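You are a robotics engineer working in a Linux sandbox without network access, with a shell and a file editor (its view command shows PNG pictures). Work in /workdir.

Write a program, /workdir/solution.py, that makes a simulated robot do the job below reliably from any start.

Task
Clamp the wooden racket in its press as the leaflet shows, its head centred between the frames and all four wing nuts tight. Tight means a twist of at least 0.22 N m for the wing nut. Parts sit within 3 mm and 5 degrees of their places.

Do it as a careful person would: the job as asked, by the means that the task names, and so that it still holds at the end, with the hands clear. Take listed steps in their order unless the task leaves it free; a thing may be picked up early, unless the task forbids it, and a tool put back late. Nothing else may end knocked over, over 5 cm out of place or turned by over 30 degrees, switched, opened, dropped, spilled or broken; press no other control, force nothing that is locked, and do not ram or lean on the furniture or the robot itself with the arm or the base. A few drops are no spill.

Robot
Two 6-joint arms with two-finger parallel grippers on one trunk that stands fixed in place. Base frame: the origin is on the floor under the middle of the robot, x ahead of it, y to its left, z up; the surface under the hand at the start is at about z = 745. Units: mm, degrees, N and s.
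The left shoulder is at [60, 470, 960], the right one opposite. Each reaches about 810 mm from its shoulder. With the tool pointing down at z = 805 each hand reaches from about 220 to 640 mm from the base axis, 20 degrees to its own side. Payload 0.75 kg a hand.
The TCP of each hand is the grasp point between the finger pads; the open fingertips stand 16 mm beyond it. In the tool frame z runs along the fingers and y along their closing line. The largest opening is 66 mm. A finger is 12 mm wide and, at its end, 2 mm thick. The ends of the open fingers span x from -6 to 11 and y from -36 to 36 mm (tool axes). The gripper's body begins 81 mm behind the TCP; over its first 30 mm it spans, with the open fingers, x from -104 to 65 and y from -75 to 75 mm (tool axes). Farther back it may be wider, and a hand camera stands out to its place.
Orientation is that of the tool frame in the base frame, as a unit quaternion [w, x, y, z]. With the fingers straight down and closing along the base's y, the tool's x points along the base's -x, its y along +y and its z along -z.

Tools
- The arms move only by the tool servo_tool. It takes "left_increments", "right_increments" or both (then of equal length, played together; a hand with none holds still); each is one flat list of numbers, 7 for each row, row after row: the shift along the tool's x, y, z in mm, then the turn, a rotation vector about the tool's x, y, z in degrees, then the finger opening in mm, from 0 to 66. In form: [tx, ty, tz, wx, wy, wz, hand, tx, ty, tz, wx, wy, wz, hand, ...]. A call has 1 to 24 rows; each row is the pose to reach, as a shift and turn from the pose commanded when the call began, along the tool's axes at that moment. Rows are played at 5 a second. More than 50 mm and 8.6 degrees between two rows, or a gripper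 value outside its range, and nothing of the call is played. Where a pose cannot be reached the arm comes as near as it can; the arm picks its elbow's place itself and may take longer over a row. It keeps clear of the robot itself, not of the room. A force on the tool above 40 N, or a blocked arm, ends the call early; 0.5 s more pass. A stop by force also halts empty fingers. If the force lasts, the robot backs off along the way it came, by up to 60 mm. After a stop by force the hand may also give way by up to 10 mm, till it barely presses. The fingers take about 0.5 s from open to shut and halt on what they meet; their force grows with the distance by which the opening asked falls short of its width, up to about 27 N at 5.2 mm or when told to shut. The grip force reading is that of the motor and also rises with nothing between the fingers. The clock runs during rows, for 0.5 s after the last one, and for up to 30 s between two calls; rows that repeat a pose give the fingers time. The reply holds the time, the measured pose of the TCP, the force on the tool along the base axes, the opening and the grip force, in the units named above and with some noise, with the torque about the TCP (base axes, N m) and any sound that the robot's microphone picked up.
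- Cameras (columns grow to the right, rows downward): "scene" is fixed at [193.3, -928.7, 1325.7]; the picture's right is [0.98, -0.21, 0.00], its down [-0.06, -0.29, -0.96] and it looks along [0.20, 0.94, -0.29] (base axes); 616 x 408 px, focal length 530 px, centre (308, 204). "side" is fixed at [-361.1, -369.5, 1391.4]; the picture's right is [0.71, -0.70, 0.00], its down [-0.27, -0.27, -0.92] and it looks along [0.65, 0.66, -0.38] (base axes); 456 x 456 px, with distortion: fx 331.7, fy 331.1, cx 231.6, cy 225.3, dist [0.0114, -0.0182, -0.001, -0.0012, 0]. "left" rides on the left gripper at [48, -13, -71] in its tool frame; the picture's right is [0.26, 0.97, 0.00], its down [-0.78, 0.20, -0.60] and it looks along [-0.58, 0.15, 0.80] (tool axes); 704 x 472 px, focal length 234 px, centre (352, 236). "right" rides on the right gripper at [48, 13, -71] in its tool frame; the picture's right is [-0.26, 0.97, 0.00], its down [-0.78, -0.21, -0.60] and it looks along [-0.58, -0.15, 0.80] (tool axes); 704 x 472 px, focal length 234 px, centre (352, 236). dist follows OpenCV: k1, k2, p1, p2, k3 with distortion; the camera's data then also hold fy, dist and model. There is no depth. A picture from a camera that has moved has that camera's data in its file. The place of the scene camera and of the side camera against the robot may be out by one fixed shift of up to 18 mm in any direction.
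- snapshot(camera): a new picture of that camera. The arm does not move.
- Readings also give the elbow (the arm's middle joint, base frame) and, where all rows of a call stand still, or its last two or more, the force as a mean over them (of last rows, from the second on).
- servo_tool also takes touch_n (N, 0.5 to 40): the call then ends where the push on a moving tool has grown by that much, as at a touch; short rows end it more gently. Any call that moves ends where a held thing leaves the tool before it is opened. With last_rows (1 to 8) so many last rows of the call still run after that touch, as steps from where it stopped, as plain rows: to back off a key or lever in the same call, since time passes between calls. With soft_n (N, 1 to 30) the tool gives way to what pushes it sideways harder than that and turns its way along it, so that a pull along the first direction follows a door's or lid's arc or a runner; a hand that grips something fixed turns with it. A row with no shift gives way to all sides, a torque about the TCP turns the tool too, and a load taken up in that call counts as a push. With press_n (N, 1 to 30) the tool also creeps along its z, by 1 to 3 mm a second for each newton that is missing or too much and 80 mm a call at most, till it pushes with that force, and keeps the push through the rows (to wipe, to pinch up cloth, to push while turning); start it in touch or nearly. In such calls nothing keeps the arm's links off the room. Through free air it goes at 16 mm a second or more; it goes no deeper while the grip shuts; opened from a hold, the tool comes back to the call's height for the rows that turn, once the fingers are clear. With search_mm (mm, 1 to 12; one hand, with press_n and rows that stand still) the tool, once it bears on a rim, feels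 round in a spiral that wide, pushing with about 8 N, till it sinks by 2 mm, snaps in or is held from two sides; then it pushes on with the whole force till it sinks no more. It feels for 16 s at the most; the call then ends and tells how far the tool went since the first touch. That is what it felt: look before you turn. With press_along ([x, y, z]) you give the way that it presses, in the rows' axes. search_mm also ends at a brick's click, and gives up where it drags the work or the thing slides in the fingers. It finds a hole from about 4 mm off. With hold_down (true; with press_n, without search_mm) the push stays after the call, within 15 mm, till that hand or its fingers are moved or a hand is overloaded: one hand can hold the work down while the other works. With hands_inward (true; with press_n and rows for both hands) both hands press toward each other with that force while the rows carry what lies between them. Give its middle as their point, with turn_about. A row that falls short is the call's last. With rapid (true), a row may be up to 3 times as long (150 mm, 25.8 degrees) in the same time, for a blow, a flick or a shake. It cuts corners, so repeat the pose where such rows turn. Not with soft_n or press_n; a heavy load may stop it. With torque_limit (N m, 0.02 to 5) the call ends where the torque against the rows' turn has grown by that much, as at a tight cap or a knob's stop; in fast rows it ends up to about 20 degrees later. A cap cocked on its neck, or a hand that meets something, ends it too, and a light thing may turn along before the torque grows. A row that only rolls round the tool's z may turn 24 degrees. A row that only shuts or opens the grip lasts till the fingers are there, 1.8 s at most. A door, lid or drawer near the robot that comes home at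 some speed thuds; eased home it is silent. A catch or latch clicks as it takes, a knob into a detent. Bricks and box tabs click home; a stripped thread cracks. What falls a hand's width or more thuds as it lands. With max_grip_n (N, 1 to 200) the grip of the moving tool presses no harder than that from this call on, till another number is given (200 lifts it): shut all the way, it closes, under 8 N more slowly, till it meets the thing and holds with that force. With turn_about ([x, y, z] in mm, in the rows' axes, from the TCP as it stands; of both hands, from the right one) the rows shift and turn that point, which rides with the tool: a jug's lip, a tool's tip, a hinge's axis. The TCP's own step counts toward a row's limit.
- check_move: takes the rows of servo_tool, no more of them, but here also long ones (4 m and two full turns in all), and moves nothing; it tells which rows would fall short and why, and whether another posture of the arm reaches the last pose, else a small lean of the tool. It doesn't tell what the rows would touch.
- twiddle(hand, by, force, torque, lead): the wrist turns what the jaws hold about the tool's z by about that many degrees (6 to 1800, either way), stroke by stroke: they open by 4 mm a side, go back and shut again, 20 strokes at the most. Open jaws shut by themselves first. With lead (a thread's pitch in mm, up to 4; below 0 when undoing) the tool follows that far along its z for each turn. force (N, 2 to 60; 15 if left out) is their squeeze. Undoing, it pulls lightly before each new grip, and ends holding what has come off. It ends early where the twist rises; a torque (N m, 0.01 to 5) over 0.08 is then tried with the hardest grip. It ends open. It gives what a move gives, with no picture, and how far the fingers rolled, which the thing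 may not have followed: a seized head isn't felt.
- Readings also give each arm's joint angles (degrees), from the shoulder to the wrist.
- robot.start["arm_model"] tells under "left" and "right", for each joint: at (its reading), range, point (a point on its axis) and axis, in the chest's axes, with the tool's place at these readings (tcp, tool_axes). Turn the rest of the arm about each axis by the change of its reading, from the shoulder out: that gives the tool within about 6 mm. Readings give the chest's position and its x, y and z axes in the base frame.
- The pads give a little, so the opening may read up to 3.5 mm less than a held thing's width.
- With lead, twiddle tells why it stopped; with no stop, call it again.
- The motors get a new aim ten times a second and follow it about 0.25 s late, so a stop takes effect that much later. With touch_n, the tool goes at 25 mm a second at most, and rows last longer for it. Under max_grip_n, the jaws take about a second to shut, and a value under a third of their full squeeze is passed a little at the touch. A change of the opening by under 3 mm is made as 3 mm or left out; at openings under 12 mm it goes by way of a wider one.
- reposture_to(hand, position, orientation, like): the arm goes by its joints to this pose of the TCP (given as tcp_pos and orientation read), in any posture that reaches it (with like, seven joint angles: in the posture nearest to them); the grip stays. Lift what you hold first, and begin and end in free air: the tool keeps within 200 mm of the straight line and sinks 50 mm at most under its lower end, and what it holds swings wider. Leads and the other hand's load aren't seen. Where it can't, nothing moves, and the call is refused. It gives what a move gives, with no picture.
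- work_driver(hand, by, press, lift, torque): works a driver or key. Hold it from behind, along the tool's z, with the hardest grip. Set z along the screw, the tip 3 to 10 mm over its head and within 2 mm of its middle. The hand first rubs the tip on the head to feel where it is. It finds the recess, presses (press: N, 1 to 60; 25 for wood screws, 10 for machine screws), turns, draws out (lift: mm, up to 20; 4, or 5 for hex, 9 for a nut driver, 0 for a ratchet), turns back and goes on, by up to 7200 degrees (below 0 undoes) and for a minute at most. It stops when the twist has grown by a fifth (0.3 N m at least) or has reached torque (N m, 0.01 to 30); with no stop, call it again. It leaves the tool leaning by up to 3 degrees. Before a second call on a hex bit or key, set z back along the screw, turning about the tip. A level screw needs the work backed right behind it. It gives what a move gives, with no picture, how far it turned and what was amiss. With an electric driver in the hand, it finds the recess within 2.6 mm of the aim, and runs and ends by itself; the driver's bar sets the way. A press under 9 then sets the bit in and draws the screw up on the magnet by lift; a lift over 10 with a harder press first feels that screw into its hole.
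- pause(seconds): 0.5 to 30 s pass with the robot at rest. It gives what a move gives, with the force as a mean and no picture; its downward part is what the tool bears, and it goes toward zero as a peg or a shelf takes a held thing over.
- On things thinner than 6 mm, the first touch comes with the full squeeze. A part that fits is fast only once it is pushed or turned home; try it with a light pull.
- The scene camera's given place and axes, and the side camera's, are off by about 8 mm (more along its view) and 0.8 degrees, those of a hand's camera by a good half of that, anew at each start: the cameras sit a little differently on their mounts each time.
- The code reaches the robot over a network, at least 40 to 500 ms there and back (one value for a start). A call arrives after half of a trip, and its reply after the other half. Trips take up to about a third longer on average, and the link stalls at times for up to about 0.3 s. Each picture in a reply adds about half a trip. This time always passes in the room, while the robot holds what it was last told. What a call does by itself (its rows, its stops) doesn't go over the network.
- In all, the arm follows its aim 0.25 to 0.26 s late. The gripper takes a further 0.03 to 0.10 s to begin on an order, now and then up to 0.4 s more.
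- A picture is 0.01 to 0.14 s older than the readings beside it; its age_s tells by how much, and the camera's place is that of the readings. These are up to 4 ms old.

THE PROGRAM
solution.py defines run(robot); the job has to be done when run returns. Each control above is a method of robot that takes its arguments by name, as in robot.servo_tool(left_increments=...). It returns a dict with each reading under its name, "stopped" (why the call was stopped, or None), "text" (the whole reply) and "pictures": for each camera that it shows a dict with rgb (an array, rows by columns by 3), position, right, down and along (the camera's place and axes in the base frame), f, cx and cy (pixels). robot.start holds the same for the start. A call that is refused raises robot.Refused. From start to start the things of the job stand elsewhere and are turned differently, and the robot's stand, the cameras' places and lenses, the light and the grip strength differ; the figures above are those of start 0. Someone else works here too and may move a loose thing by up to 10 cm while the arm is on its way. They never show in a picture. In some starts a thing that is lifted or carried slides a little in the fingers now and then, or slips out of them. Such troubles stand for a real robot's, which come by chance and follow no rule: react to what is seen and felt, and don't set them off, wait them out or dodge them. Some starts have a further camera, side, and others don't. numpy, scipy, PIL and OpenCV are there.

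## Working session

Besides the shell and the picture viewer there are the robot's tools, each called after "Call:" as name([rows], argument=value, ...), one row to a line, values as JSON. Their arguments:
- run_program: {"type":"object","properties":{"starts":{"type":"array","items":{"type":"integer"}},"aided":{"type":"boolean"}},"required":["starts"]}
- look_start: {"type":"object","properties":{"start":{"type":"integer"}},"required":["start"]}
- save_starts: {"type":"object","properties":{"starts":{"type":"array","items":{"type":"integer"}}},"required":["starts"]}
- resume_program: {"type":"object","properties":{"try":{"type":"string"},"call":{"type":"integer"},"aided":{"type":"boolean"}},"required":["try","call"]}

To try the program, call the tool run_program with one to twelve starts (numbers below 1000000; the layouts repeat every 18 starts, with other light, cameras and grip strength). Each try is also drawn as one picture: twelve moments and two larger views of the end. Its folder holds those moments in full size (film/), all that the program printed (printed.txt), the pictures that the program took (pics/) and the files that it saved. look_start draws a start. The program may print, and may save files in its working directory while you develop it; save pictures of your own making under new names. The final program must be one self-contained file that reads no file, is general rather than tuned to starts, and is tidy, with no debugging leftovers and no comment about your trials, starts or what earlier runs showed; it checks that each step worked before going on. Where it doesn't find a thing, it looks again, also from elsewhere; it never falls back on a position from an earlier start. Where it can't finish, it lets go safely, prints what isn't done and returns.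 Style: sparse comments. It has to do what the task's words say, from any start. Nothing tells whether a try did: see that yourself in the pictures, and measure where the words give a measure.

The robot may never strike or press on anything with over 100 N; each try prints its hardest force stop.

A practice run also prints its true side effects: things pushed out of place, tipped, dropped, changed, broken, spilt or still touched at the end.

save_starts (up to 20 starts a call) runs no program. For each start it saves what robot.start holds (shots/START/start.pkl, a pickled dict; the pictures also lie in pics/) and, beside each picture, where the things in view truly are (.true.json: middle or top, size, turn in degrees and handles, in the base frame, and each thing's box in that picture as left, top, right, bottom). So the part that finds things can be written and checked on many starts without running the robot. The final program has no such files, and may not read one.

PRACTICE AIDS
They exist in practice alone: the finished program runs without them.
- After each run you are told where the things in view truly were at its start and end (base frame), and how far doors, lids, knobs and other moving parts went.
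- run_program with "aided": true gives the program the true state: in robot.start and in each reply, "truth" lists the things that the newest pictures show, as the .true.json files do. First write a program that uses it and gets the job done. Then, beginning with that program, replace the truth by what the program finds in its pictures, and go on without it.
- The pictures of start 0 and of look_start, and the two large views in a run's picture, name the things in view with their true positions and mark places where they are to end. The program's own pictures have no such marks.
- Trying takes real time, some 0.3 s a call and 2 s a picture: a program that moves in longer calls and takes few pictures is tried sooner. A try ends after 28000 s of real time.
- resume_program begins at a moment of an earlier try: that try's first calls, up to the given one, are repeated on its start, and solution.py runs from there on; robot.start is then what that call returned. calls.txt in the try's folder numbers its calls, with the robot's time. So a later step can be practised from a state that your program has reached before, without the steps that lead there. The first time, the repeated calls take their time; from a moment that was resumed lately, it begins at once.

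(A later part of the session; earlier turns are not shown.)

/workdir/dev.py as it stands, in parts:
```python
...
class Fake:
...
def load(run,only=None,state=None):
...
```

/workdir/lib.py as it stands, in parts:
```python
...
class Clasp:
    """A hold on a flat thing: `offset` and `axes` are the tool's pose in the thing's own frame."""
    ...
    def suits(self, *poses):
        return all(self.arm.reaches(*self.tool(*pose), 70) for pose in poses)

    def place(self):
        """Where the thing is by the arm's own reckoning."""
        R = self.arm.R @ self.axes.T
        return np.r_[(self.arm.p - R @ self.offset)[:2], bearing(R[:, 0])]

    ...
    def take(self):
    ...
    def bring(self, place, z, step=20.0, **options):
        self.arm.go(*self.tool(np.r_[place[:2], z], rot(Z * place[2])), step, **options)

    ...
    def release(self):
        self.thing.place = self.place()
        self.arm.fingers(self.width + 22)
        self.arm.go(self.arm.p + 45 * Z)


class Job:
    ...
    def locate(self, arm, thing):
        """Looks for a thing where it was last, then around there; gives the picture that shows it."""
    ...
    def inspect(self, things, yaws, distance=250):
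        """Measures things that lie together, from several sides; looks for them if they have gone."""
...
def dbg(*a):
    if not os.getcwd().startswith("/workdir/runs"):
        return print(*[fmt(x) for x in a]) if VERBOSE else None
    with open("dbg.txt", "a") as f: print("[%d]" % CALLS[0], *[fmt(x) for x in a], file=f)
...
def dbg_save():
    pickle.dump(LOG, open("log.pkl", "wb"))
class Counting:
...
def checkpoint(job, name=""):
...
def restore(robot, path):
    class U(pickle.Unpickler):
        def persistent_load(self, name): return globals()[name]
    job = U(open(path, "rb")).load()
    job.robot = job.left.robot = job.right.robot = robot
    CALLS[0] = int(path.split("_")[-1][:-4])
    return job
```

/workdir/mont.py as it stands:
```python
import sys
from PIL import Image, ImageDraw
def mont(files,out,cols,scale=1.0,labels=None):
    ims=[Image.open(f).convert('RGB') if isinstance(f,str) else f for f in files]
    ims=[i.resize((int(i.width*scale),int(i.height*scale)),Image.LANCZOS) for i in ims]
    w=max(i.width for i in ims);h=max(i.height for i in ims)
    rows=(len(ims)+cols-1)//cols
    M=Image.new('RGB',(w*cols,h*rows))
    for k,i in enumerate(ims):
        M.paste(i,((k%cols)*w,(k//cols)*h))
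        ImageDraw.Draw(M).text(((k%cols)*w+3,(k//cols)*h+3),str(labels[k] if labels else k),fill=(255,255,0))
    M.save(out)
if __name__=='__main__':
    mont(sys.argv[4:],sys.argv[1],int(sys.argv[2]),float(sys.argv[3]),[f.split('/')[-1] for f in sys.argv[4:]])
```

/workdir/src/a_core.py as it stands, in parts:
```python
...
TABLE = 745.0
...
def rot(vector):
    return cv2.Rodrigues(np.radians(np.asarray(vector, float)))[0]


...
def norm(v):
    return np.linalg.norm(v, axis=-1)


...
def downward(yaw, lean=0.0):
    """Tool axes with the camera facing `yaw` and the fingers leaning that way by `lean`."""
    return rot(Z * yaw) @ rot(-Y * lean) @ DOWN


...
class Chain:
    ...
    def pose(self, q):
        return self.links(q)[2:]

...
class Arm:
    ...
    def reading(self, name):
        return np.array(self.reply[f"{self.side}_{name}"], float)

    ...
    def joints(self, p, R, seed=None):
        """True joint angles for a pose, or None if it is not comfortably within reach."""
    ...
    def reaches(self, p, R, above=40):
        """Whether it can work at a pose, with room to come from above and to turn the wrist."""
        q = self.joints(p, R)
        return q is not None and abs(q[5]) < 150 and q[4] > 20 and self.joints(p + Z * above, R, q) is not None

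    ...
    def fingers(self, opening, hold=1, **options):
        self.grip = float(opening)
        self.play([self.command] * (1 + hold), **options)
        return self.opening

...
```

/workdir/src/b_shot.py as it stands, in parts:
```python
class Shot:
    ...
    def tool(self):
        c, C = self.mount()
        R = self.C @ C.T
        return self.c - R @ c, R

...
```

```bash
cd /workdir && cat src/c_parts.py src/e_bench.py src/f_hand.py; cat e5.py dev.py d.sh build.py
```

```text
def ramp(value, low, high):
    return np.clip((value - low) / (high - low), 0, 1)


def circle(radius, z, count=20):
    return np.array([radius * heading(a) + z * Z for a in np.arange(count) * 360 / count])


def prism(cap, through):
    """Faces of a prism, each with its outward normal."""
    centre, other = cap.mean(0) + through / 2, cap + through
    faces = [cap, other] + [np.array([cap[i - 1], cap[i], other[i], other[i - 1]]) for i in range(len(cap))]
    normals = [unit(np.cross(f[1] - f[0], f[2] - f[1])) for f in faces]
    return [(f, n * np.sign(n @ (f.mean(0) - centre))) for f, n in zip(faces, normals)]


def compare(rgb, clear, likeness, drawings):
    """How well each drawing of a part fits at every shift, by its colour and by its edges."""
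    logs = np.log(rgb + 10)
    like = likeness(rgb + 4).astype(np.float32)
    slope = cv2.Scharr(logs, -1, 1, 0) + 1j * cv2.Scharr(logs, -1, 0, 1)
    grain = (slope ** 2).sum(-1) / ((np.abs(slope) ** 2).sum(-1) + 10)

    def spread(image, weights):
        return cv2.matchTemplate(np.float32(image * clear), np.float32(weights), cv2.TM_CCORR)

    def mean(weights, total=None):
        total = spread(like, weights) if total is None else total
        return total / np.maximum(spread(1, weights), 0.5 * weights.sum() + 1e-3)

    for shade, own, around in drawings:
        slope = cv2.Scharr(shade, -1, 1, 0) + 1j * cv2.Scharr(shade, -1, 0, 1)
        line = slope ** 2
        edges = mean(np.abs(line), spread(grain.real, line.real) + spread(grain.imag, line.imag))
        yield 0.5 * (mean(own) - mean(around)) + 0.5 * edges


def summit(scores):
    """The highest score and its place, to a fraction of a cell."""
    i, j = np.unravel_index(scores[1:-1, 1:-1].argmax(), np.subtract(scores.shape, 2))
    near = scores[i:i + 3, j:j + 3]
    shifts = [np.clip(0.5 * (a - c) / min(a - 2 * b + c, -1e-6), -1, 1) for a, b, c in (near[1], near[:, 1])]
    return near[1, 1], np.array([j + 1, i + 1]) + shifts


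class Part:
    """A fitting. `p` is the middle of its height on its axis, the third column of `R` that axis."""
    shiny = True
    score = 0.0
    pad_x = PAD_X

    def __init__(self, p, R=np.eye(3)):
        self.p, self.R = np.asarray(p, float), R

    @property
    def tilt(self):
        return np.degrees(np.arccos(np.clip(self.R[2, 2], -1, 1)))

    def points(self):
        return np.concatenate([face for face, _ in self.faces]) @ self.R.T + self.p

    def depth(self):
        """How far it reaches below its middle."""
        return self.p[2] - self.points()[:, 2].min()

    def pinch(self):
        """The point to take it by, its width there, how far the fingertips pass it, and the camera's headings."""
        if self.tilt < 10:
            return self.p, self.width, 3.5 + (self.height < 5), np.arange(0, 360, 15.0)
        return self.p + self.R[:, 2] * self.height / 4, self.width, 3.5, bearing(self.R[:, 2]) + np.array([0, 180])

    def draw(self, shot, corner, size):
        """Its shading in a window of a picture, where its own colour shows, and its surroundings."""
        fine = 3
        canvas = np.zeros((size * fine, size * fine, 3), np.float32)
        shown = []
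        for index, (face, normal) in enumerate(self.faces):
            face, normal = face @ self.R.T + self.p, self.R @ normal
            if normal @ (shot.c - face[0]) > 0:
                shown.append((norm(face.mean(0) - shot.c), index, face, normal))
        for _, index, face, normal in sorted(shown, key=lambda entry: -entry[0]):
            top = normal[2] > 0.4
            layers = [(face, (1 if top or not self.shiny else 0.6, top or not self.shiny, 1))]
            if index < 2:
                layers.append((face.mean(0) + (face - face.mean(0)) * self.bore / self.width, (0.5, 0, 1)))
            for outline, colour in layers:
                uv = (shot.project(outline) - corner + 0.5) * fine - 0.5
                cv2.fillConvexPoly(canvas, np.int32(np.round(uv * 16)), [float(v) for v in colour], shift=4)
        band = int(2.5 * fine * shot.f / norm(self.p - shot.c)) * 2 + 3
        canvas[..., 2] = cv2.dilate(canvas[..., 2], cv2.getStructuringElement(cv2.MORPH_ELLIPSE, (band, band))) - canvas[..., 2]
        return cv2.split(cv2.resize(canvas, (size, size), interpolation=cv2.INTER_AREA))

    def fitted(self, shot, reach, normal=Z, along=None):
        """This part, slid in the plane with that normal (and near a line `along`) to where it shows best."""
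        middle = shot.project(self.p)
        scale = shot.f / max((self.p - shot.c) @ shot.C[:, 2], 20)
        half = int(np.abs(shot.project(self.points()) - middle).max() + 3 * scale + 3)
        slack = int(reach * scale) + 2
        if half > 110 or (middle < 0).any() or (middle > shot.size).any():
            return type(self)(self.p, self.R)
        corner = np.round(middle) - half
        window = np.dstack(np.meshgrid(*[np.arange(-slack, 2 * half + slack + 1.0)] * 2)) + corner
        scores, = compare(shot.sample(shot.rgb, window), shot.sees(window), self.likeness,
                          [self.draw(shot, corner, 2 * half + 1)])
        if along is not None:
            across = unit(shot.project(self.p + along) - middle) @ [[0, 1], [-1, 0]]
            aside = np.dstack(np.meshgrid(*[np.arange(-slack, slack + 1.0)] * 2)) @ across / scale
            scores = scores - np.maximum(np.abs(aside) - 1.2, 0)
        score, at = summit(scores)
        ray = shot.C @ np.r_[(middle + at - slack - shot.centre) / shot.f, 1]
        part = type(self)(shot.c + ray * ((self.p - shot.c) @ normal) / (ray @ normal), self.R)
        part.score = float(score) - 0.3 * (1 - shot.sees(shot.project(part.points())).mean()) * (shot.opening > 26)
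        return part

    def sighted(self, shots):
        """Where the lines of sight cross, trusting their bearings most; None if they don't."""
        rows, sides = [Z / 3], [self.p[2] / 3]
        for shot in shots:
            seen = self.fitted(shot, 8)
            dbg(self.name, seen.p - self.p, seen.score)  #dbg
            if seen.score < 0.6 * self.sure:
                return None
            across = unit(np.cross(Z, seen.p - shot.c))
            for row in (4 * across, 1.2 * np.cross(unit(seen.p - shot.c), across)):
                rows.append(row)
                sides.append(row @ seen.p)
        p, (misfit,), *_ = np.linalg.lstsq(rows, sides, rcond=None)
        dbg("sighted", p - self.p, misfit)  #dbg
        return p if misfit < 9 else None

    @classmethod
    def glimpses(cls, shot, count=8):
        """Places where a picture shows something like this part."""
        cell = 1.25
        middle = shot.ground(shot.centre - [0, 90], TABLE)
        grid = np.dstack([*np.meshgrid(*[np.arange(-200, 201) * cell] * 2), np.full((401, 401), 14.0)]) + middle
        uv = shot.project(grid)
        radius = norm(np.dstack(np.meshgrid(*[np.arange(-14, 15) * cell] * 2)))
        disc = np.float32(ramp(radius, cls.blob + 0.7, cls.blob - 0.7))
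        around = np.float32((radius > cls.span / 2 * 0.9 + 1) & (radius < cls.span / 2 + 5))
        scores, = compare(shot.sample(shot.rgb, uv), shot.sees(uv), cls.likeness, [(disc, disc, around)])
        grid, places = grid[14:-14, 14:-14], []
        while len(places) < count and scores.max() > 0.15:
            places.append(grid[np.unravel_index(scores.argmax(), scores.shape)])
            scores[norm(grid - places[-1]) < cls.span * 0.7] = 0
        return places


class Spacer(Part):
    name, width, span, height, bore, blob, sure, shiny = "spacer", 18.0, 18.0, 9.5, 8.0, 9.5, 0.43, False
    faces = prism(circle(9, -4.75), 9.5 * Z)
    seldom_tipped = 0.09
    attitudes = [np.eye(3)] + [rot(Z * yaw) @ rot(Y * tilt) for tilt, last in ((42, 360), (90, 180)) for yaw in range(0, last, 30)]

    @staticmethod
    def likeness(rgb):
        return ramp(rgb.max(-1), 125, 65) * ramp(redness(rgb), -0.22, -0.12) * ramp(warmth(rgb), 0.5, 0.3)


class Washer(Part):
    name, width, span, height, bore, blob, sure = "washer", 22.0, 22.0, 3.0, 7.8, 11.0, 0.48
    faces = prism(circle(11, -1.5), 3 * Z)
    seldom_tipped = 0.15
    attitudes = [np.eye(3)] + [rot(Z * yaw) @ rot(Y * 28) for yaw in range(0, 360, 45)]

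    @staticmethod
    def likeness(rgb):
        grey = ramp(redness(rgb), -0.22, -0.12) * ramp(warmth(rgb), 0.35, 0.2) * ramp(rgb.max(-1), 12, 24)
        return grey * (0.7 + 0.3 * ramp(np.abs(rgb[..., 1] - 165), 30, 60))


class Nut(Part):
    """Its wings lie along its x axis."""
    name, width, span, height, bore, blob, sure, pad_x = "wing nut", 14.0, 36.0, 20.0, 7.4, 9.0, 0.28, 0.5
    seldom_tipped = 0.03
    WING = np.array([[6, -7.5], [12, -5], [17, 1], [18, 6], [15.5, 10], [11, 9], [7.5, 3], [6, -1]])
    faces = prism(circle(7, -10), 9 * Z)
    for sign in (1, -1):
        faces = faces + prism(np.insert(WING * [sign, 1], 1, -1.8, 1), 3.6 * Y)
    attitudes = ([rot(Z * yaw) for yaw in range(0, 180, 20)]
                 + [rot(Z * yaw) @ rot(X * 90) for yaw in range(0, 360, 20)])

    def pinch(self):
        """Upright it is taken by the hub, lying by the tips of its wings."""
        if self.tilt < 10:
            return self.p - 5.5 * Z, self.width, 2.3, bearing(self.R[:, 0]) + np.array([0, 180])
        return self.p + 5 * self.R[:, 2], self.span, 5.0, bearing(self.R[:, 2]) + np.array([0, 180])

    def turned(self, shot, reach):
        """This upright nut with its wings as a picture shows them."""
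        best = self
        for turns in (range(0, 180, 15), (-8, 0, 8), (-4, 0, 4)):
            best = max((Nut(best.p, rot(Z * turn) @ best.R).fitted(shot, reach) for turn in turns), key=lambda nut: nut.score)
        return best

    @staticmethod
    def likeness(rgb):
        return ramp(np.log(rgb[..., 1] / rgb[..., 2]), 0.55, 0.85) * ramp(redness(rgb), 0.02, 0.14)


class Stud(Part):
    """The threaded end of a stud, with `p` at its very top."""
    name, width, bore, sure, shiny = "stud", 5.2, 0.0, 0.4, False
    faces = prism(circle(2.7, -0.6, 12), -14.4 * Z)

    @staticmethod
    def likeness(rgb):
        return ramp(warmth(rgb), 0.55, 0.3) * ramp(rgb.max(-1), 185, 130)


def room(cloud, p, R, opening, width):
    """The least gap between the points and the gripper, as it shuts from `opening` to `width`."""
    x, y, z = ((cloud - p) @ R).T
    up = TIP - z
    fingers = np.max([-up, -1.3 - 0.37 * up - x, x - 8.3 - 0.17 * up,
                      np.abs(y) - opening / 2 - 2 - 0.5 * up, width / 2 - 1 - np.abs(y)], 0)
    body = np.max([80 - up, -108 - x, x - 70, np.abs(y) - 78], 0)
    return min(fingers.min(initial=6.0), body.min(initial=6.0))


class Bench:
    """What lies where on the table."""
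    STAND = np.concatenate([box(1, 800, z) + 175 * X for z in (770, 800, 835)])

    def __init__(self):
        self.board, self.frame, self.top, self.racket = Board(), Frame(), TopFrame(), Racket()
        self.loose = []

    def flats(self):
        return [thing for thing in (self.board, self.frame, self.top, self.racket) if thing.place is not None]

    def support(self, p):
        """Height of the surface that a fitting would lie on here."""
        levels = [(thing.z, thing.level(thing.to_local(p))) for thing in self.flats()]
        return max([TABLE] + [z + level for z, level in levels if level])

    def obstacles(self, floor, but=None):
        cloud = np.concatenate([thing.to_world(thing.skyline()) for thing in self.flats() if thing is not but]
                               + [part.points() for part in self.loose if part is not but] + [self.STAND])
        return cloud[cloud[:, 2] > floor + 2]

    def stud(self, k, z=Frame.STUD_TOP):
        return self.frame.to_world(Frame.STUDS[k] + Z * z)

    def carry_along(self, before):
        """The top frame has moved from `before`, and with it what lies under it."""
        for thing in (self.frame, self.racket):
            thing.place = thing.place + self.top.place - before

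    def study(self, kind, shot, p, reach):
        """The fitting of that kind near `p` that best explains a picture."""
        def fit(level, R, near, reach):
            part = kind(near, R)
            part.p = shot.ground(shot.project(near), level + part.depth())
            part = part.fitted(shot, reach)
            part.score -= kind.seldom_tipped * part.tilt / 90 + 0.15 * (self.support(part.p) != level)
            return part.score, level, part
        levels = {self.support(p + 9 * heading(a) * r) for a in range(0, 360, 60) for r in (0.5, 1.2)}
        _, level, best = max((fit(level, R, p, reach) for level in levels for R in kind.attitudes), key=lambda f: f[0])
        for turn in (8, 4) if kind is Nut or best.tilt > 10 else ():
            others = [fit(level, rot(Z * way * turn) @ best.R, best.p, 2)[2] for way in (1, -1)]
            best = max([best] + others, key=lambda part: part.score)
        return best

    def scan(self, shot):
        """Brings the list of loose fittings up to date with a picture."""
        def in_view(p):
            around = shot.project(p + circle(14, 0, 8))
            return norm(p - shot.c) < 340 and unit(shot.c - p)[2] > 0.7 and shot.sees(around).all()
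        self.loose = [part for part in self.loose if not in_view(part.p)]
        for kind in (Spacer, Nut, Washer):
            found = [self.study(kind, shot, p, 8) for p in kind.glimpses(shot) if in_view(p) and self.in_bounds(p)]
            for part in sorted(found, key=lambda part: -part.score):
                taken = [other.p for other in self.loose] + [self.stud(k) for k in range(4)]
                if part.score > kind.sure and norm(flat(part.p - taken)).min() > 14:
                    self.loose.append(part)
        dbg("scan", *[f"{p.name[:3]}{np.round(p.p).astype(int)}/{p.tilt:.0f}:{p.score:.2f}" for p in self.loose])  #dbg

    def in_bounds(self, p):
        return p[0] > 190 and p[1] > self.board.place[1] - 190

    def spots(self, part, left, right):
        """Free places where both hands can get at a fitting, the best first."""
        if isinstance(part, Washer):
            others = [other.p for other in self.loose if other is not part] + [np.zeros(3)]
            spots = [self.board.to_world([0, y, Board.RAIL]) for y in range(84, -1, -14)]
            return [p for p in spots if norm(flat(p - others)).min() > 36]
        spots, cloud = [], self.obstacles(TABLE, part)
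        for x in range(260, 401, 15):
            for y in range(-75, 121, 15):
                p = np.array([x, y, 0.0])
                p[2] = self.support(p)
                if x < self.board.place[0] - 75 or any(self.support(q) != p[2] for q in p + circle(22, 0, 8)):
                    continue
                space = norm(flat(cloud[cloud[:, 2] > p[2] + 2] - p)).min()
                far = max(norm(flat(p - left.shoulder)), norm(flat(p - right.shoulder)) - 25)
                if space > 30:
                    spots.append((max(far, 545) - 2 * min(space, 48) + 0.01 * far, p))
        return [p for _, p in sorted(spots, key=lambda spot: spot[0])[:8]]


class Grip:
    """A way to hold a fitting: `offset` is its middle in the tool frame."""

    def __init__(self, arm, part, floor, yaw, lean):
        contact, self.width, bite, _ = part.pinch()
        self.arm, self.part, self.yaw, self.lean = arm, part, yaw, lean
        self.opening = self.width + 20
        self.R = downward(yaw, lean)
        self.flush = contact[2] - floor < 3
        lowest = floor + (-1.2 if self.flush else 1.2) + 4.8 * abs(np.sin(np.radians(lean)))
        self.p = contact - self.R @ [part.pad_x, 0, TIP - min(bite, (lowest - contact[2]) / self.R[2, 2])]
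        self.offset, self.axes = (part.p - self.p) @ self.R, self.R.T @ part.R

    def held(self, p, R):
        return type(self.part)(p + R @ self.offset, R @ self.axes)

    def holding(self):
        return -4.0 < self.arm.opening - self.width < 1.5

    def tool(self, p, R):
        """Where the TCP is when the fitting's middle is at `p`."""
        return p - R @ self.offset

    def check(self, shot):
        """Finds how the fitting sits in the fingers now."""
        if not self.holding():
            raise Trouble(f"the {self.part.name} is not in the fingers")
        p, R = shot.tool()
        fits = []
        for pivot in (0, -20, 20, -40, 40, 65):
            expected = self.held(p, R)
            expected.R = rot(R[:, 1] * pivot) @ expected.R
            seen = expected.fitted(shot, 6, unit(expected.p - shot.c), R[:, 0])
            fits.append((seen.score - 0.08 * bool(pivot), pivot, seen.p))
        score, pivot, seen = max(fits, key=lambda fit: fit[0])
        dbg("held", self.part.name, self.arm.opening, np.array([f[0] for f in fits]), (seen - p) @ R - self.offset)  #dbg
        if score > 0.15:
            self.offset = (seen - p) @ R * [1, 0, 1]
            if abs(pivot) > 20:
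                raise Trouble(f"the {self.part.name} has turned in the fingers")

    def put(self, p, R):
        """Sets the fitting down with its middle at `p`."""
        arm = self.arm
        travel(arm, self.tool(p, R) + 25 * Z, R, CARRY)
        arm.descend(self.tool(p, R), R, 1.5, 1.5, free=False)
        arm.fingers(self.width + 12)
        arm.go(arm.p + 40 * Z)


def grips(bench, arm, part, leans):
    """Grips that the arm can make without touching anything else, the easiest first."""
    floor = bench.support(part.p)
    floor -= (Board.RAIL - Board.TOP) * (floor == TABLE + Board.RAIL)
    cloud = bench.obstacles(floor, part)
    cloud = cloud[norm(flat(cloud - part.p)) < 260]
    options = []
    for yaw in part.pinch()[3]:
        for lean in leans:
            grip = Grip(arm, part, floor, yaw, lean)
            gap, grip.opening = max((room(cloud, grip.p, grip.R, opening, grip.width) + (opening - grip.opening) / 8, opening)
                                    for opening in (grip.opening, grip.opening - 11))
            aside = abs(wrap(yaw - outward(arm, part.p)))
            if gap > -1.5:
                options.append((abs(lean) - 5 * min(gap, 4) + 0.03 * aside, grip))
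    return (grip for _, grip in sorted(options, key=lambda option: option[0]) if arm.reaches(grip.p, grip.R))


def stance(bench, grip, p, lean, yaw, above=40):
    """Tool axes, with a heading near `yaw`, to bring a held fitting's middle to `p`."""
    cloud = bench.obstacles(p[2] - grip.part.height / 2 - 8 * isinstance(grip.part, Washer), grip.part)
    cloud = cloud[norm(flat(cloud - p)) > 3]
    for turn in sorted(range(-165, 181, 15), key=abs):
        R = downward(yaw + turn, lean)
        at = grip.tool(p, R)
        if norm(at - 200 * R[:, 2] - grip.arm.shoulder) < 596 and room(cloud, at, R, grip.width + 12, grip.width) > 1.5:
            if grip.arm.reaches(at, R, above):
                return R
    return None


class Clasp:
    """A hold on a flat thing: `offset` and `axes` are the tool's pose in the thing's own frame."""

    def __init__(self, arm, thing, contact, axes, width, bite):
        self.arm, self.thing, self.axes, self.width = arm, thing, axes, width
        self.offset = contact - axes @ [PAD_X, 0, TIP - bite]

    def tool(self, p, R):
        return p + R @ self.offset, R @ self.axes

    def suits(self, *poses):
        return all(self.arm.reaches(*self.tool(*pose), 70) for pose in poses)

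    def place(self):
        """Where the thing is by the arm's own reckoning."""
        R = self.arm.R @ self.axes.T
        return np.r_[(self.arm.p - R @ self.offset)[:2], bearing(R[:, 0])]

    def check(self):
        if not -3.0 < self.arm.opening - self.width < 2.0:
            raise Trouble(f"the {self.thing.name} is not in the fingers")

    def take(self):
        arm, (p, R) = self.arm, self.tool(*self.thing.pose())
        arm.grip = self.width + 22
        travel(arm, p + 30 * Z, R)
        arm.descend(p, R, 1.2, 1.2)
        if arm.p[2] > p[2] + 3:
            raise Trouble(f"something is in the way of the {self.thing.name}")
        slip, across = self.thing.to_local(arm.p) - self.offset, self.axes[:, 1]
        arm.fingers(0, 3)
        self.offset = self.offset + slip - across * (slip @ across)
        dbg("clasp", self.thing.name, slip, arm.opening, self.place() - self.thing.place)  #dbg
        self.check()

    def bring(self, place, z, step=20.0, **options):
        self.arm.go(*self.tool(np.r_[place[:2], z], rot(Z * place[2])), step, **options)

    def slide(self, place, z, within=0.7, tries=5):
        """Pushes the thing along to `place`, aiming beyond it by what the arm falls short."""
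        aim = np.array(place, float)
        for _ in range(tries):
            self.bring(aim, z, 8, free=False)
            miss = place - self.place()
            dbg("slide", miss)  #dbg
            if norm(miss[:2]) < within and abs(miss[2]) < 1:
                break
            aim += 0.7 * np.clip(miss, -8, 8)

    def release(self):
        self.thing.place = self.place()
        self.arm.fingers(self.width + 22)
        self.arm.go(self.arm.p + 45 * Z)
def run(robot):
    robot=Counting(robot)
    job=restore(robot,'/workdir/runs/023_start4/state_634.pkl'); L=job.left; b=job.bench; job.in_hand=None
    try:
        job.rise={k:Z*(46-STACK-1.5) for k in range(4)}; b.racket.cover=b.top; b.top.z+=1; b.racket.z+=1
        for k in range(4):
            job.attempt(job.start_nut,k,tries=2); job.inspect([b.top,b.frame,b.racket],[-50,50],290); dbg('REL',b.frame.place,b.top.place-b.frame.place,b.racket.place-b.frame.place); checkpoint(job,'nut')
        for k in (0,3,1,2,0,3,1,2):
            job.tighten(k)
        job.inspect([b.top,b.frame,b.racket],[-50,50],290); dbg('REL',b.frame.place,b.top.place-b.frame.place,b.racket.place-b.frame.place); checkpoint(job,'tight')
    except Exception:
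        dbg(traceback.format_exc()); checkpoint(job,'fail')
    finally: dbg_save()
from lib import *
import lib,glob,json
from PIL import Image
from vis0 import truth
from mont import mont
class Fake:
    def __init__(s,st): s.start=st
def load(run,only=None,state=None):
    run=glob.glob(f'/workdir/runs/{run}*')[0]
    state=state or max(glob.glob(run+'/state_*.pkl'),key=lambda f:int(f.split('_')[-1][:-4]))
    job=restore(None,state); shots={}
    files=sorted([f for f in glob.glob(run+'/pics/*.png') if not f.split('/')[-1].startswith('000') and ('left' in f or 'right' in f)],key=lambda f:int(f.split('/')[-1].split('_')[0]))
    job.log=pickle.load(open(run+'/log.pkl','rb')); E=[e for e in job.log if e['kind']=='shot']
    for e,f in zip(E,files[len(files)-len(E):]):
        if only and e['n'] not in only: continue
        arm=getattr(job,e['side']); s=Shot.__new__(Shot); s.__dict__.update(e['d']); s.arm=arm
        s.raw=np.array(Image.open(f).convert('RGB'))
        s.rgb=cv2.GaussianBlur(s.raw.astype(np.float32),(0,0),0.7)/arm.cast; s.update(); shots[e['n']]=s
    return job,shots
def crop(shot,centre,half=60,scale=3,marks=(),gain=1.0):
    c=np.round(centre).astype(int)
    im=cv2.warpAffine(np.clip(shot.raw*gain,0,255).astype(np.uint8),np.float32([[scale,0,(half-c[0]+.5)*scale-.5],[0,scale,(half-c[1]+.5)*scale-.5]]),(int(2*half*scale),)*2,flags=cv2.INTER_CUBIC)
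    for k,m in enumerate(marks):
        for u in np.reshape(m,(-1,2)):
            cv2.circle(im,tuple(np.int32(np.clip(((u-c+half+.5)*scale-.5)*16,-1e6,1e6))),12,[(255,0,0),(0,255,255),(255,255,0),(0,255,0)][k%4],-1,cv2.LINE_AA,4)
    return Image.fromarray(im)
def ortho(shots,x0,x1,y0,y1,z,px=1.0,gain=1.0):
    g=np.dstack([*np.meshgrid(np.arange(x0,x1,1/px),np.arange(y0,y1,1/px),indexing='ij'),np.zeros((len(np.arange(x0,x1,1/px)),len(np.arange(y0,y1,1/px))))+z])
    out=np.zeros(g.shape);best=np.zeros(g.shape[:2])
    for s in shots:
        uv=s.project(g);w=s.sees(uv)/norm(g-s.c);m=w>best;out[m]=s.sample(s.rgb,uv)[m];best=np.maximum(best,w)
    return np.clip(out*gain,0,255).astype(np.uint8)
#!/bin/bash
# d.sh run [pattern] [exclude]
for f in /workdir/runs/$1*/dbg.txt; do echo "== $f" | cut -d/ -f4; sed 's/  */ /g;s/\[ /[/g;s/ \]/]/g' $f | grep -E "${2:-.}" | grep -vE "${3:-^$}" | cut -c1-${W:-200} | tail -${N:-400}; done
import sys,glob,re
args=[a for a in sys.argv[1:] if not a.startswith('--')]
final='--final' in sys.argv
s=''.join(open(f).read() for f in sorted(glob.glob('/workdir/src/[a-z]_*.py')))
if final:
    s=''.join(l for l in s.splitlines(True) if not l.rstrip().endswith('#dbg'))
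else:
    s+=open('/workdir/src/dbg.py').read()
open('/workdir/lib.py','w').write(s)
for a in args: s+='\n\n'+open(a).read()
if args or final or '--job' in sys.argv: open('/workdir/solution.py','w').write(s)
compile(s,'solution.py','exec')
```

```bash
cd /workdir && N=30 ./d.sh 025 'track|REL|CHECK|TROUBLE|Trouble' && ls runs/025*/ && cat e4.py t5.py
```

```text
025_start4
[751] track TopFrame [456.19 280.47 -1.63] [0.25 1.54 -1.03] 0.59 [0.09 0.1 0.07]
[751] track Frame [456.7 278.99 -1.49] [-0.23 2.31 -1.04] 0.63 [0.19 0.16 0.16]
[751] track Racket [457.44 278.06 -1.15] [1.64 -2.19 0.17] 0.54 [0.15 0.21 0.36]
[751] REL [456.7 278.99 -1.49] [-0.51 1.48 -0.14] [0.74 -0.93 0.34]
[751] CHECKPOINT nut clock 1310.90 cpu 3.36
[846] track TopFrame [457.35 280.47 -2.41] [1.16 0. -0.78] 0.63 [0.09 0.1 0.07]
[846] track Frame [457.61 279.23 -2.22] [0.9 0.24 -0.73] 0.62 [0.27 0.17 0.21]
[846] track Racket [458.37 278.02 -2.] [0.93 -0.04 -0.85] 0.50 [0.16 0.22 0.37]
 job.attempt(job.start_nut,k,tries=2); job.inspect([b.top,b.frame,b.racket],[-50,50],290); dbg('REL',b.frame.place,b.top.place-b.frame.place,b.racket.place-b.frame.place); checkpoint(job,'nut')
 raise Trouble(f"the {thing.name} was not found")
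<run_path>.Trouble: the racket was not found
[858] CHECKPOINT fail clock 1504.10 cpu 6.76
calls.txt
dbg.txt
film
film.png
log.pkl
pics
printed.txt
solution.py
state_751.pkl
state_858.pkl
def run(robot):
    robot=Counting(robot)
    try:
        job=restore(robot,'/workdir/runs/016_start6/state_149.pkl'); L=job.left; racket=job.bench.racket
        racket.place=job.bench.frame.place+[-150,320,0]; job.locate(L,racket)
        L.fingers(66,max_grip_n=18)
        for g in (300,270,215,195,175):
            c=Clasp(L,racket,np.array([0,-g,5.35]),downward(-90,0),7.0,5.5); c.take(); dbg(g,L.reading('grasp_force'))
            L.look(); c.bring(racket.place,TABLE+62,12,free=False); L.look(); L.fingers(0,20); L.look()
            c.bring(racket.place,TABLE+2,6,free=False); c.release()
        checkpoint(job,'x')
    finally: dbg_save()
def run(robot):
    robot=Counting(robot)
    job=Job(robot)
    try:
        job.survey(); checkpoint(job,'survey')
        for k in range(4):
            job.attempt(job.slip_on,Spacer,k,9.0,tries=3)
        checkpoint(job,'spacers')
        job.lay_racket(); job.centre_racket(); checkpoint(job,'racket')
        job.lay_top(); checkpoint(job,'top')
    except Exception:
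        dbg(traceback.format_exc()); checkpoint(job,'fail')
    finally: dbg_save()
```

```bash
cd /workdir && cat > e4.py <<'EOF'
def run(robot):
    robot=Counting(robot)
    try:
        job=restore(robot,'/workdir/runs/016_start4/state_298.pkl'); L=job.left; racket=job.bench.racket
        racket.place=job.bench.frame.place+[-150,320,0]; job.locate(L,racket)
        for n,g in ((17,290),(17,260),(17,230),(17,205),(17,185),(9,260),(9,230)):
            L.fingers(66,max_grip_n=n)
            job.inspect([racket],[-60],200)
            c=Clasp(L,racket,np.array([0,-g,5.35]),downward(-90,12),7.0,5.0); c.take(); dbg('G',g,n,L.reading('grasp_force'))
            c.bring(racket.place,TABLE+62,12,free=False); c.bring(racket.place+[20,0,0],TABLE+62,20); c.bring(racket.place,TABLE+62,20);  L.fingers(0,15)
            r=robot.snapshot(camera='scene'); dbg('T',[t for t in r['truth'] if 'racket' in str(t)[:60]], L.reading('force'), L.reading('ft_torque'))
            c.bring(racket.place,TABLE+2,6,free=False); c.release()
        checkpoint(job,'x')
    except Exception:
        dbg(traceback.format_exc()); checkpoint(job,'fail')
    finally: dbg_save()
EOF
python3 build.py e4.py
```

```text
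(no output)
```

Call:
resume_program(try="016_start4", call=298, aided=true)

```text
start 4: the program ran to its end; ended at 768 s after 123 calls; force stops 0; side effects: none; picture: runs/026_start4/film.png
truly, at the start (base frame, mm): studded press frame middle [481.0, 209.0, 768.0], turned -91.0 degrees; wooden racket middle [333.0, 327.0, 756.0], turned -91.0 degrees; top press frame middle [632.0, 547.0, 759.0], turned -114.0 degrees; black spacer middle [284.0, -79.0, 759.0], turned 46.0 degrees; steel washer middle [326.0, -61.0, 763.0], turned 90.0 degrees; black spacer middle [428.0, -219.0, 755.0], turned -98.0 degrees; steel washer middle [326.0, -117.0, 763.0], turned 90.0 degrees; black spacer middle [427.0, -114.0, 754.0], turned -79.0 degrees; steel washer middle [326.0, -173.0, 763.0], turned 90.0 degrees; black spacer middle [278.0, -117.0, 759.0], turned 7.0 degrees; steel washer middle [326.0, -229.0, 763.0], turned 90.0 degrees; wing nut middle [369.0, -57.0, 761.0], turned -101.0 degrees; wing nut middle [384.0, -117.0, 764.0], turned -180.0 degrees; wing nut middle [384.0, -173.0, 764.0], turned -180.0 degrees; wing nut middle [384.0, -229.0, 764.0], turned -180.0 degrees; fittings board middle [326.0, -145.0, 753.0], turned -90.0 degrees
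truly, at the end (base frame, mm): studded press frame middle [481.0, 208.0, 768.0], turned -91.0 degrees; wooden racket middle [349.0, 329.0, 756.0], turned -89.0 degrees; top press frame middle [632.0, 547.0, 759.0], turned -114.0 degrees; black spacer middle [403.0, 91.0, 760.0], turned 74.0 degrees; steel washer middle [326.0, -61.0, 763.0], turned 90.0 degrees; black spacer middle [384.0, 327.0, 760.0], turned 56.0 degrees; steel washer middle [326.0, -117.0, 763.0], turned 90.0 degrees; black spacer middle [580.0, 325.0, 760.0], turned 99.0 degrees; steel washer middle [326.0, -173.0, 763.0], turned 90.0 degrees; black spacer middle [556.0, 89.0, 760.0], turned 71.0 degrees; steel washer middle [326.0, -229.0, 763.0], turned 90.0 degrees; wing nut middle [368.0, -59.0, 761.0], turned -101.0 degrees; wing nut middle [384.0, -117.0, 764.0], turned -180.0 degrees; wing nut middle [384.0, -173.0, 764.0], turned -180.0 degrees; wing nut middle [384.0, -229.0, 764.0], turned -180.0 degrees; red scrap tray middle [491.0, -475.0, 759.0], turned -90.0 degrees
```

```bash
cd /workdir && W=330 ./d.sh 026 '\] G|\] T |clasp'; ls runs/026*/pics | grep scene
```

```text
026_start4
[311] clasp racket [0.34 0.53 0.15] 6.50 [1.18 -0.88 0.03]
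[311] G 290 17 15.2
[316] T ({'name': 'wooden racket', 'centre': [334.0, 328.0, 801.0], 'size': [667.0, 202.0, 30.0], 'yaw': -91.0, 'tilt': 9, 'foot_top_z': [732.0, 869.0]}) [2.2 -1.3 -2.1] [0.02 0.02 -0.07]
[328] clasp racket [0.62 0.01 0.43] 6.20 [-0.3 0.61 0.2]
[328] G 260 17 27.8
[333] T ({'name': 'wooden racket', 'centre': [336.0, 327.0, 814.0], 'size': [667.0, 202.0, 30.0], 'yaw': -90.0, 'tilt': 0, 'foot_top_z': [797.0, 831.0]}) [2.9 -1. -3.] [-0.02 0.08 -0.03]
[345] clasp racket [0.5 -0.14 0.23] 6.50 [-0.05 -0.59 -0.06]
[345] G 230 17 15.0
[350] T ({'name': 'wooden racket', 'centre': [338.0, 328.0, 814.0], 'size': [667.0, 202.0, 30.0], 'yaw': -90.0, 'tilt': 1, 'foot_top_z': [794.0, 834.0]}) [3.4 -1. -3.1] [-0.02 0.05 -0.05]
[362] clasp racket [-0.49 0.73 -0.08] 6.20 [0.14 -0.46 -0.29]
[362] G 205 17 27.8
[367] T ({'name': 'wooden racket', 'centre': [342.0, 329.0, 815.0], 'size': [667.0, 202.0, 30.0], 'yaw': -90.0, 'tilt': 0, 'foot_top_z': [799.0, 832.0]}) [1.5 -1.3 -3.5] [0.03 0.02 -0.06]
[379] clasp racket [-0.28 0.57 -0.12] 6.50 [-0.38 -0.55 -0.16]
[379] G 185 17 19.3
[384] T ({'name': 'wooden racket', 'centre': [345.0, 329.0, 816.0], 'size': [667.0, 202.0, 30.0], 'yaw': -89.0, 'tilt': 0, 'foot_top_z': [800.0, 831.0]}) [2. 0.4 -3.2] [0.01 0.03 -0.03]
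[396] clasp racket [0.2 0.43 0.14] 6.50 [0.25 -0.88 -0.4]
[396] G 260 9 20.3
[401] T ({'name': 'wooden racket', 'centre': [347.0, 330.0, 814.0], 'size': [667.0, 202.0, 30.0], 'yaw': -90.0, 'tilt': 0, 'foot_top_z': [797.0, 832.0]}) [3.5 -1.3 -2.8] [-0.06 0.06 -0.03]
[413] clasp racket [-0.42 0.45 0.34] 6.50 [-0.94 -0.32 -0.05]
[413] G 230 9 16.7
[418] T ({'name': 'wooden racket', 'centre': [347.0, 329.0, 815.0], 'size': [667.0, 202.0, 30.0], 'yaw': -89.0, 'tilt': 0, 'foot_top_z': [798.0, 831.0]}) [3.4 -1.5 -4.6] [-0.01 0.07 -0.01]
362_scene.json
362_scene.png
380_scene.json
380_scene.png
398_scene.json
398_scene.png
416_scene.json
416_scene.png
433_scene.json
433_scene.png
450_scene.json
450_scene.png
467_scene.json
467_scene.png
```

```bash
cd /workdir && cat vis0.py | head -20; cat > an19.py <<'EOF'
from dev import *
lib.VERBOSE=False
for n in range(18):
    st=pickle.load(open(f'shots/{n}/start.pkl','rb')); T={}
    for f in glob.glob(f'shots/{n}/pics/*.true.json'):
        d=json.load(open(f)); d=d['things'] if isinstance(d,dict) else d
        for t in d: T[t['name']]=t
    job=Job(Fake(st)); b=job.bench; L=job.left
    f=T['studded press frame']; b.frame.place=np.r_[f['centre'][:2],f['yaw']+90]
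    r=T['wooden racket']; y=r['yaw']+90; b.racket.place=np.r_[(np.array(r['centre'])+rot(Z*y)@Y*204.7)[:2],y]
    t=T['top press frame']
    out=[]
    for g in (225,205,190):
        best=None
        for pitch,roll in sorted(((a,c) for a in range(0,46,3) for c in (0,7,14,21)),key=lambda ab:ab[0]+2*ab[1]):
            c=Clasp(L,b.racket,np.array([0,-g,5.35]),rot(-Y*roll)@downward(-90,pitch),7,5)
            if c.suits(b.racket.pose(),b.frame.pose()): best=(pitch,roll);break
        out.append(best)
    print(n,b.frame.place,b.racket.place-b.frame.place,np.array(t['centre'][:2])-b.frame.place[:2],out,L.shoulder)
EOF
python3 an19.py
```

```text
from an0 import *
import cv2,json,glob
from scipy.ndimage import map_coordinates,gaussian_filter1d
def truth(s):
    best=max((json.load(open(f))['things'] for f in glob.glob(f'/workdir/shots/{s}/pics/*.true.json')),key=len)
    T={}
    for t in best:T.setdefault(t['name'],[]).append(t)
    return T
F_,CX,CY=234.5,351.5,235.5
def proj(c,C,P):
    X=(P-c)@C; z=np.maximum(X[...,2:3],1)
    return X[...,:2]/z*F_+[CX,CY]
def ring_edges(c,g,step=4):
    a,a2,ai,ai2,bi,bi2,h=g; P=[];N=[]
    for sg,poly in ((1,[(a,133),(-a,133),(-a2,-133),(a2,-133)]),(-1,[(ai,bi),(-ai,bi),(-ai2,-bi2),(ai2,-bi2)])):
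        for k in range(4):
            A,B=np.array(poly[k],float),np.array(poly[(k+1)%4],float); m=((52,62,40,62),(38,48,26,48))[sg<0][k]
            t=np.linspace(.04,.96,m)[:,None]; d=(B-A)/np.linalg.norm(B-A); n=sg*np.array([d[1],-d[0],0])
            z=0 if (c[:2]-A)@n[:2]>0 else h
            P.append(np.c_[A+t*(B-A),np.full(m,z)]);N.append(np.tile(n,(m,1)))
0 [531. 320.   0.] [-150.   320.7    0. ] [ 99. 360.] [(12, 0), (6, 0), (3, 0)] [ 60.  470.1 960.2]
1 [535. 168.   1.] [-156.57  316.67    0.  ] [165. 334.] [None, None, None] [ 60.  470.2 960. ]
2 [510. 258.  -1.] [-144.43  322.67    0.  ] [188. 341.] [(24, 0), (15, 0), (12, 0)] [ 59.9 469.9 959.9]
3 [470. 164.  -1.] [-144.43  323.67    0.  ] [131. 308.] [None, (36, 0), (30, 0)] [ 59.9 470.1 959.9]
4 [481. 209.  -1.] [-144.43  322.67    0.  ] [151. 338.] [(30, 0), (21, 0), (18, 0)] [ 59.91 469.92 959.8 ]
5 [471. 312.  -1.] [-143.43  324.67    0.  ] [100. 323.] [(0, 0), (0, 0), (0, 0)] [ 59.8 469.9 960. ]
6 [431. 370.   0.] [-150.   320.7    0. ] [140. 353.] [(21, 0), (15, 0), (12, 0)] [ 59.9 470.1 960. ]
7 [510. 311.   0.] [-150.   319.7    0. ] [204. 322.] [(9, 0), (3, 0), (0, 0)] [ 59.9 469.9 960. ]
8 [470. 359.   1.] [-156.57  316.67    0.  ] [121. 370.] [(0, 0), (0, 0), (0, 0)] [ 59.9 470.  960. ]
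9 [524. 266.   1.] [-154.57  318.67    0.  ] [114. 341.] [(30, 0), (21, 0), (18, 0)] [ 60.  469.9 960.1]
10 [531. 153.   0.] [-150.   320.7    0. ] [132. 345.] [None, None, None] [ 59.71 470.02 960.  ]
11 [469. 317.   1.] [-155.57  316.67    0.  ] [124. 319.] [(0, 0), (0, 0), (0, 0)] [ 60.1 469.9 960.1]
12 [531. 270.   0.] [-150.   320.7    0. ] [120. 320.] [(18, 7), (24, 0), (18, 0)] [ 59.8 470.  960. ]
13 [458. 218.   1.] [-154.57  319.67    0.  ] [140. 322.] [(21, 0), (12, 0), (9, 0)] [ 60.  470.  960.1]
14 [462. 210.   0.] [-150.   320.7    0. ] [109. 325.] [(24, 0), (15, 0), (12, 0)] [ 59.9 470.1 959.9]
15 [519. 257.   0.] [-150.   319.7    0. ] [174. 313.] [(30, 0), (21, 0), (18, 0)] [ 59.81 470.02 960.1 ]
16 [531. 220.   0.] [-150.   320.7    0. ] [132. 350.] [None, None, (24, 7)] [ 60.1 470.3 960. ]
17 [520. 214.   1.] [-154.57  318.67    0.  ] [163. 310.] [None, (30, 7), (36, 0)] [ 60.  470.3 959.8]
```

```bash
cd /workdir && cat >> an19.py <<'EOF'
    if n in (1,10):
        for g in (205,):
            for pitch,roll in ((24,14),(24,21),(33,14),(36,7),(18,28),(30,21)):
                c=Clasp(L,b.racket,np.array([0,-g,5.35]),rot(-Y*roll)@downward(-90,pitch),7,5)
                o=[]
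                for pose in (b.racket.pose(),b.frame.pose()):
                    p,R=c.tool(*pose); o+=[int(norm(p-200*R[:,2]-L.shoulder)),L.joints(p,R),L.reaches(p,R,70)]
                print('   ',g,pitch,roll,*o)
EOF
python3 an19.py | grep '^   '
```

```text
    205 24 14 294 [  21.28   22.53  133.14   83.84   17.69 -150.7 ] False 605 None False
    205 24 21 273 None False 590 None False
    205 33 14 289 None False 588 None False
    205 36 7 308 [  12.78   27.1   130.01   80.79   34.32 -152.3 ] False 598 None False
    205 18 28 261 None False 589 None False
    205 30 21 270 None False 578 None False
    205 24 14 298 [  23.01   22.94  132.18   82.61   17.47 -148.73] False 611 None False
    205 24 21 278 None False 596 None False
    205 33 14 293 [  17.45   25.44  133.31   95.19   28.03 -166.53] False 593 None False
    205 36 7 312 [  14.6    27.43  129.17   80.69   34.1  -151.29] False 604 None False
    205 18 28 266 None False 595 None False
    205 30 21 275 None False 584 None False
```

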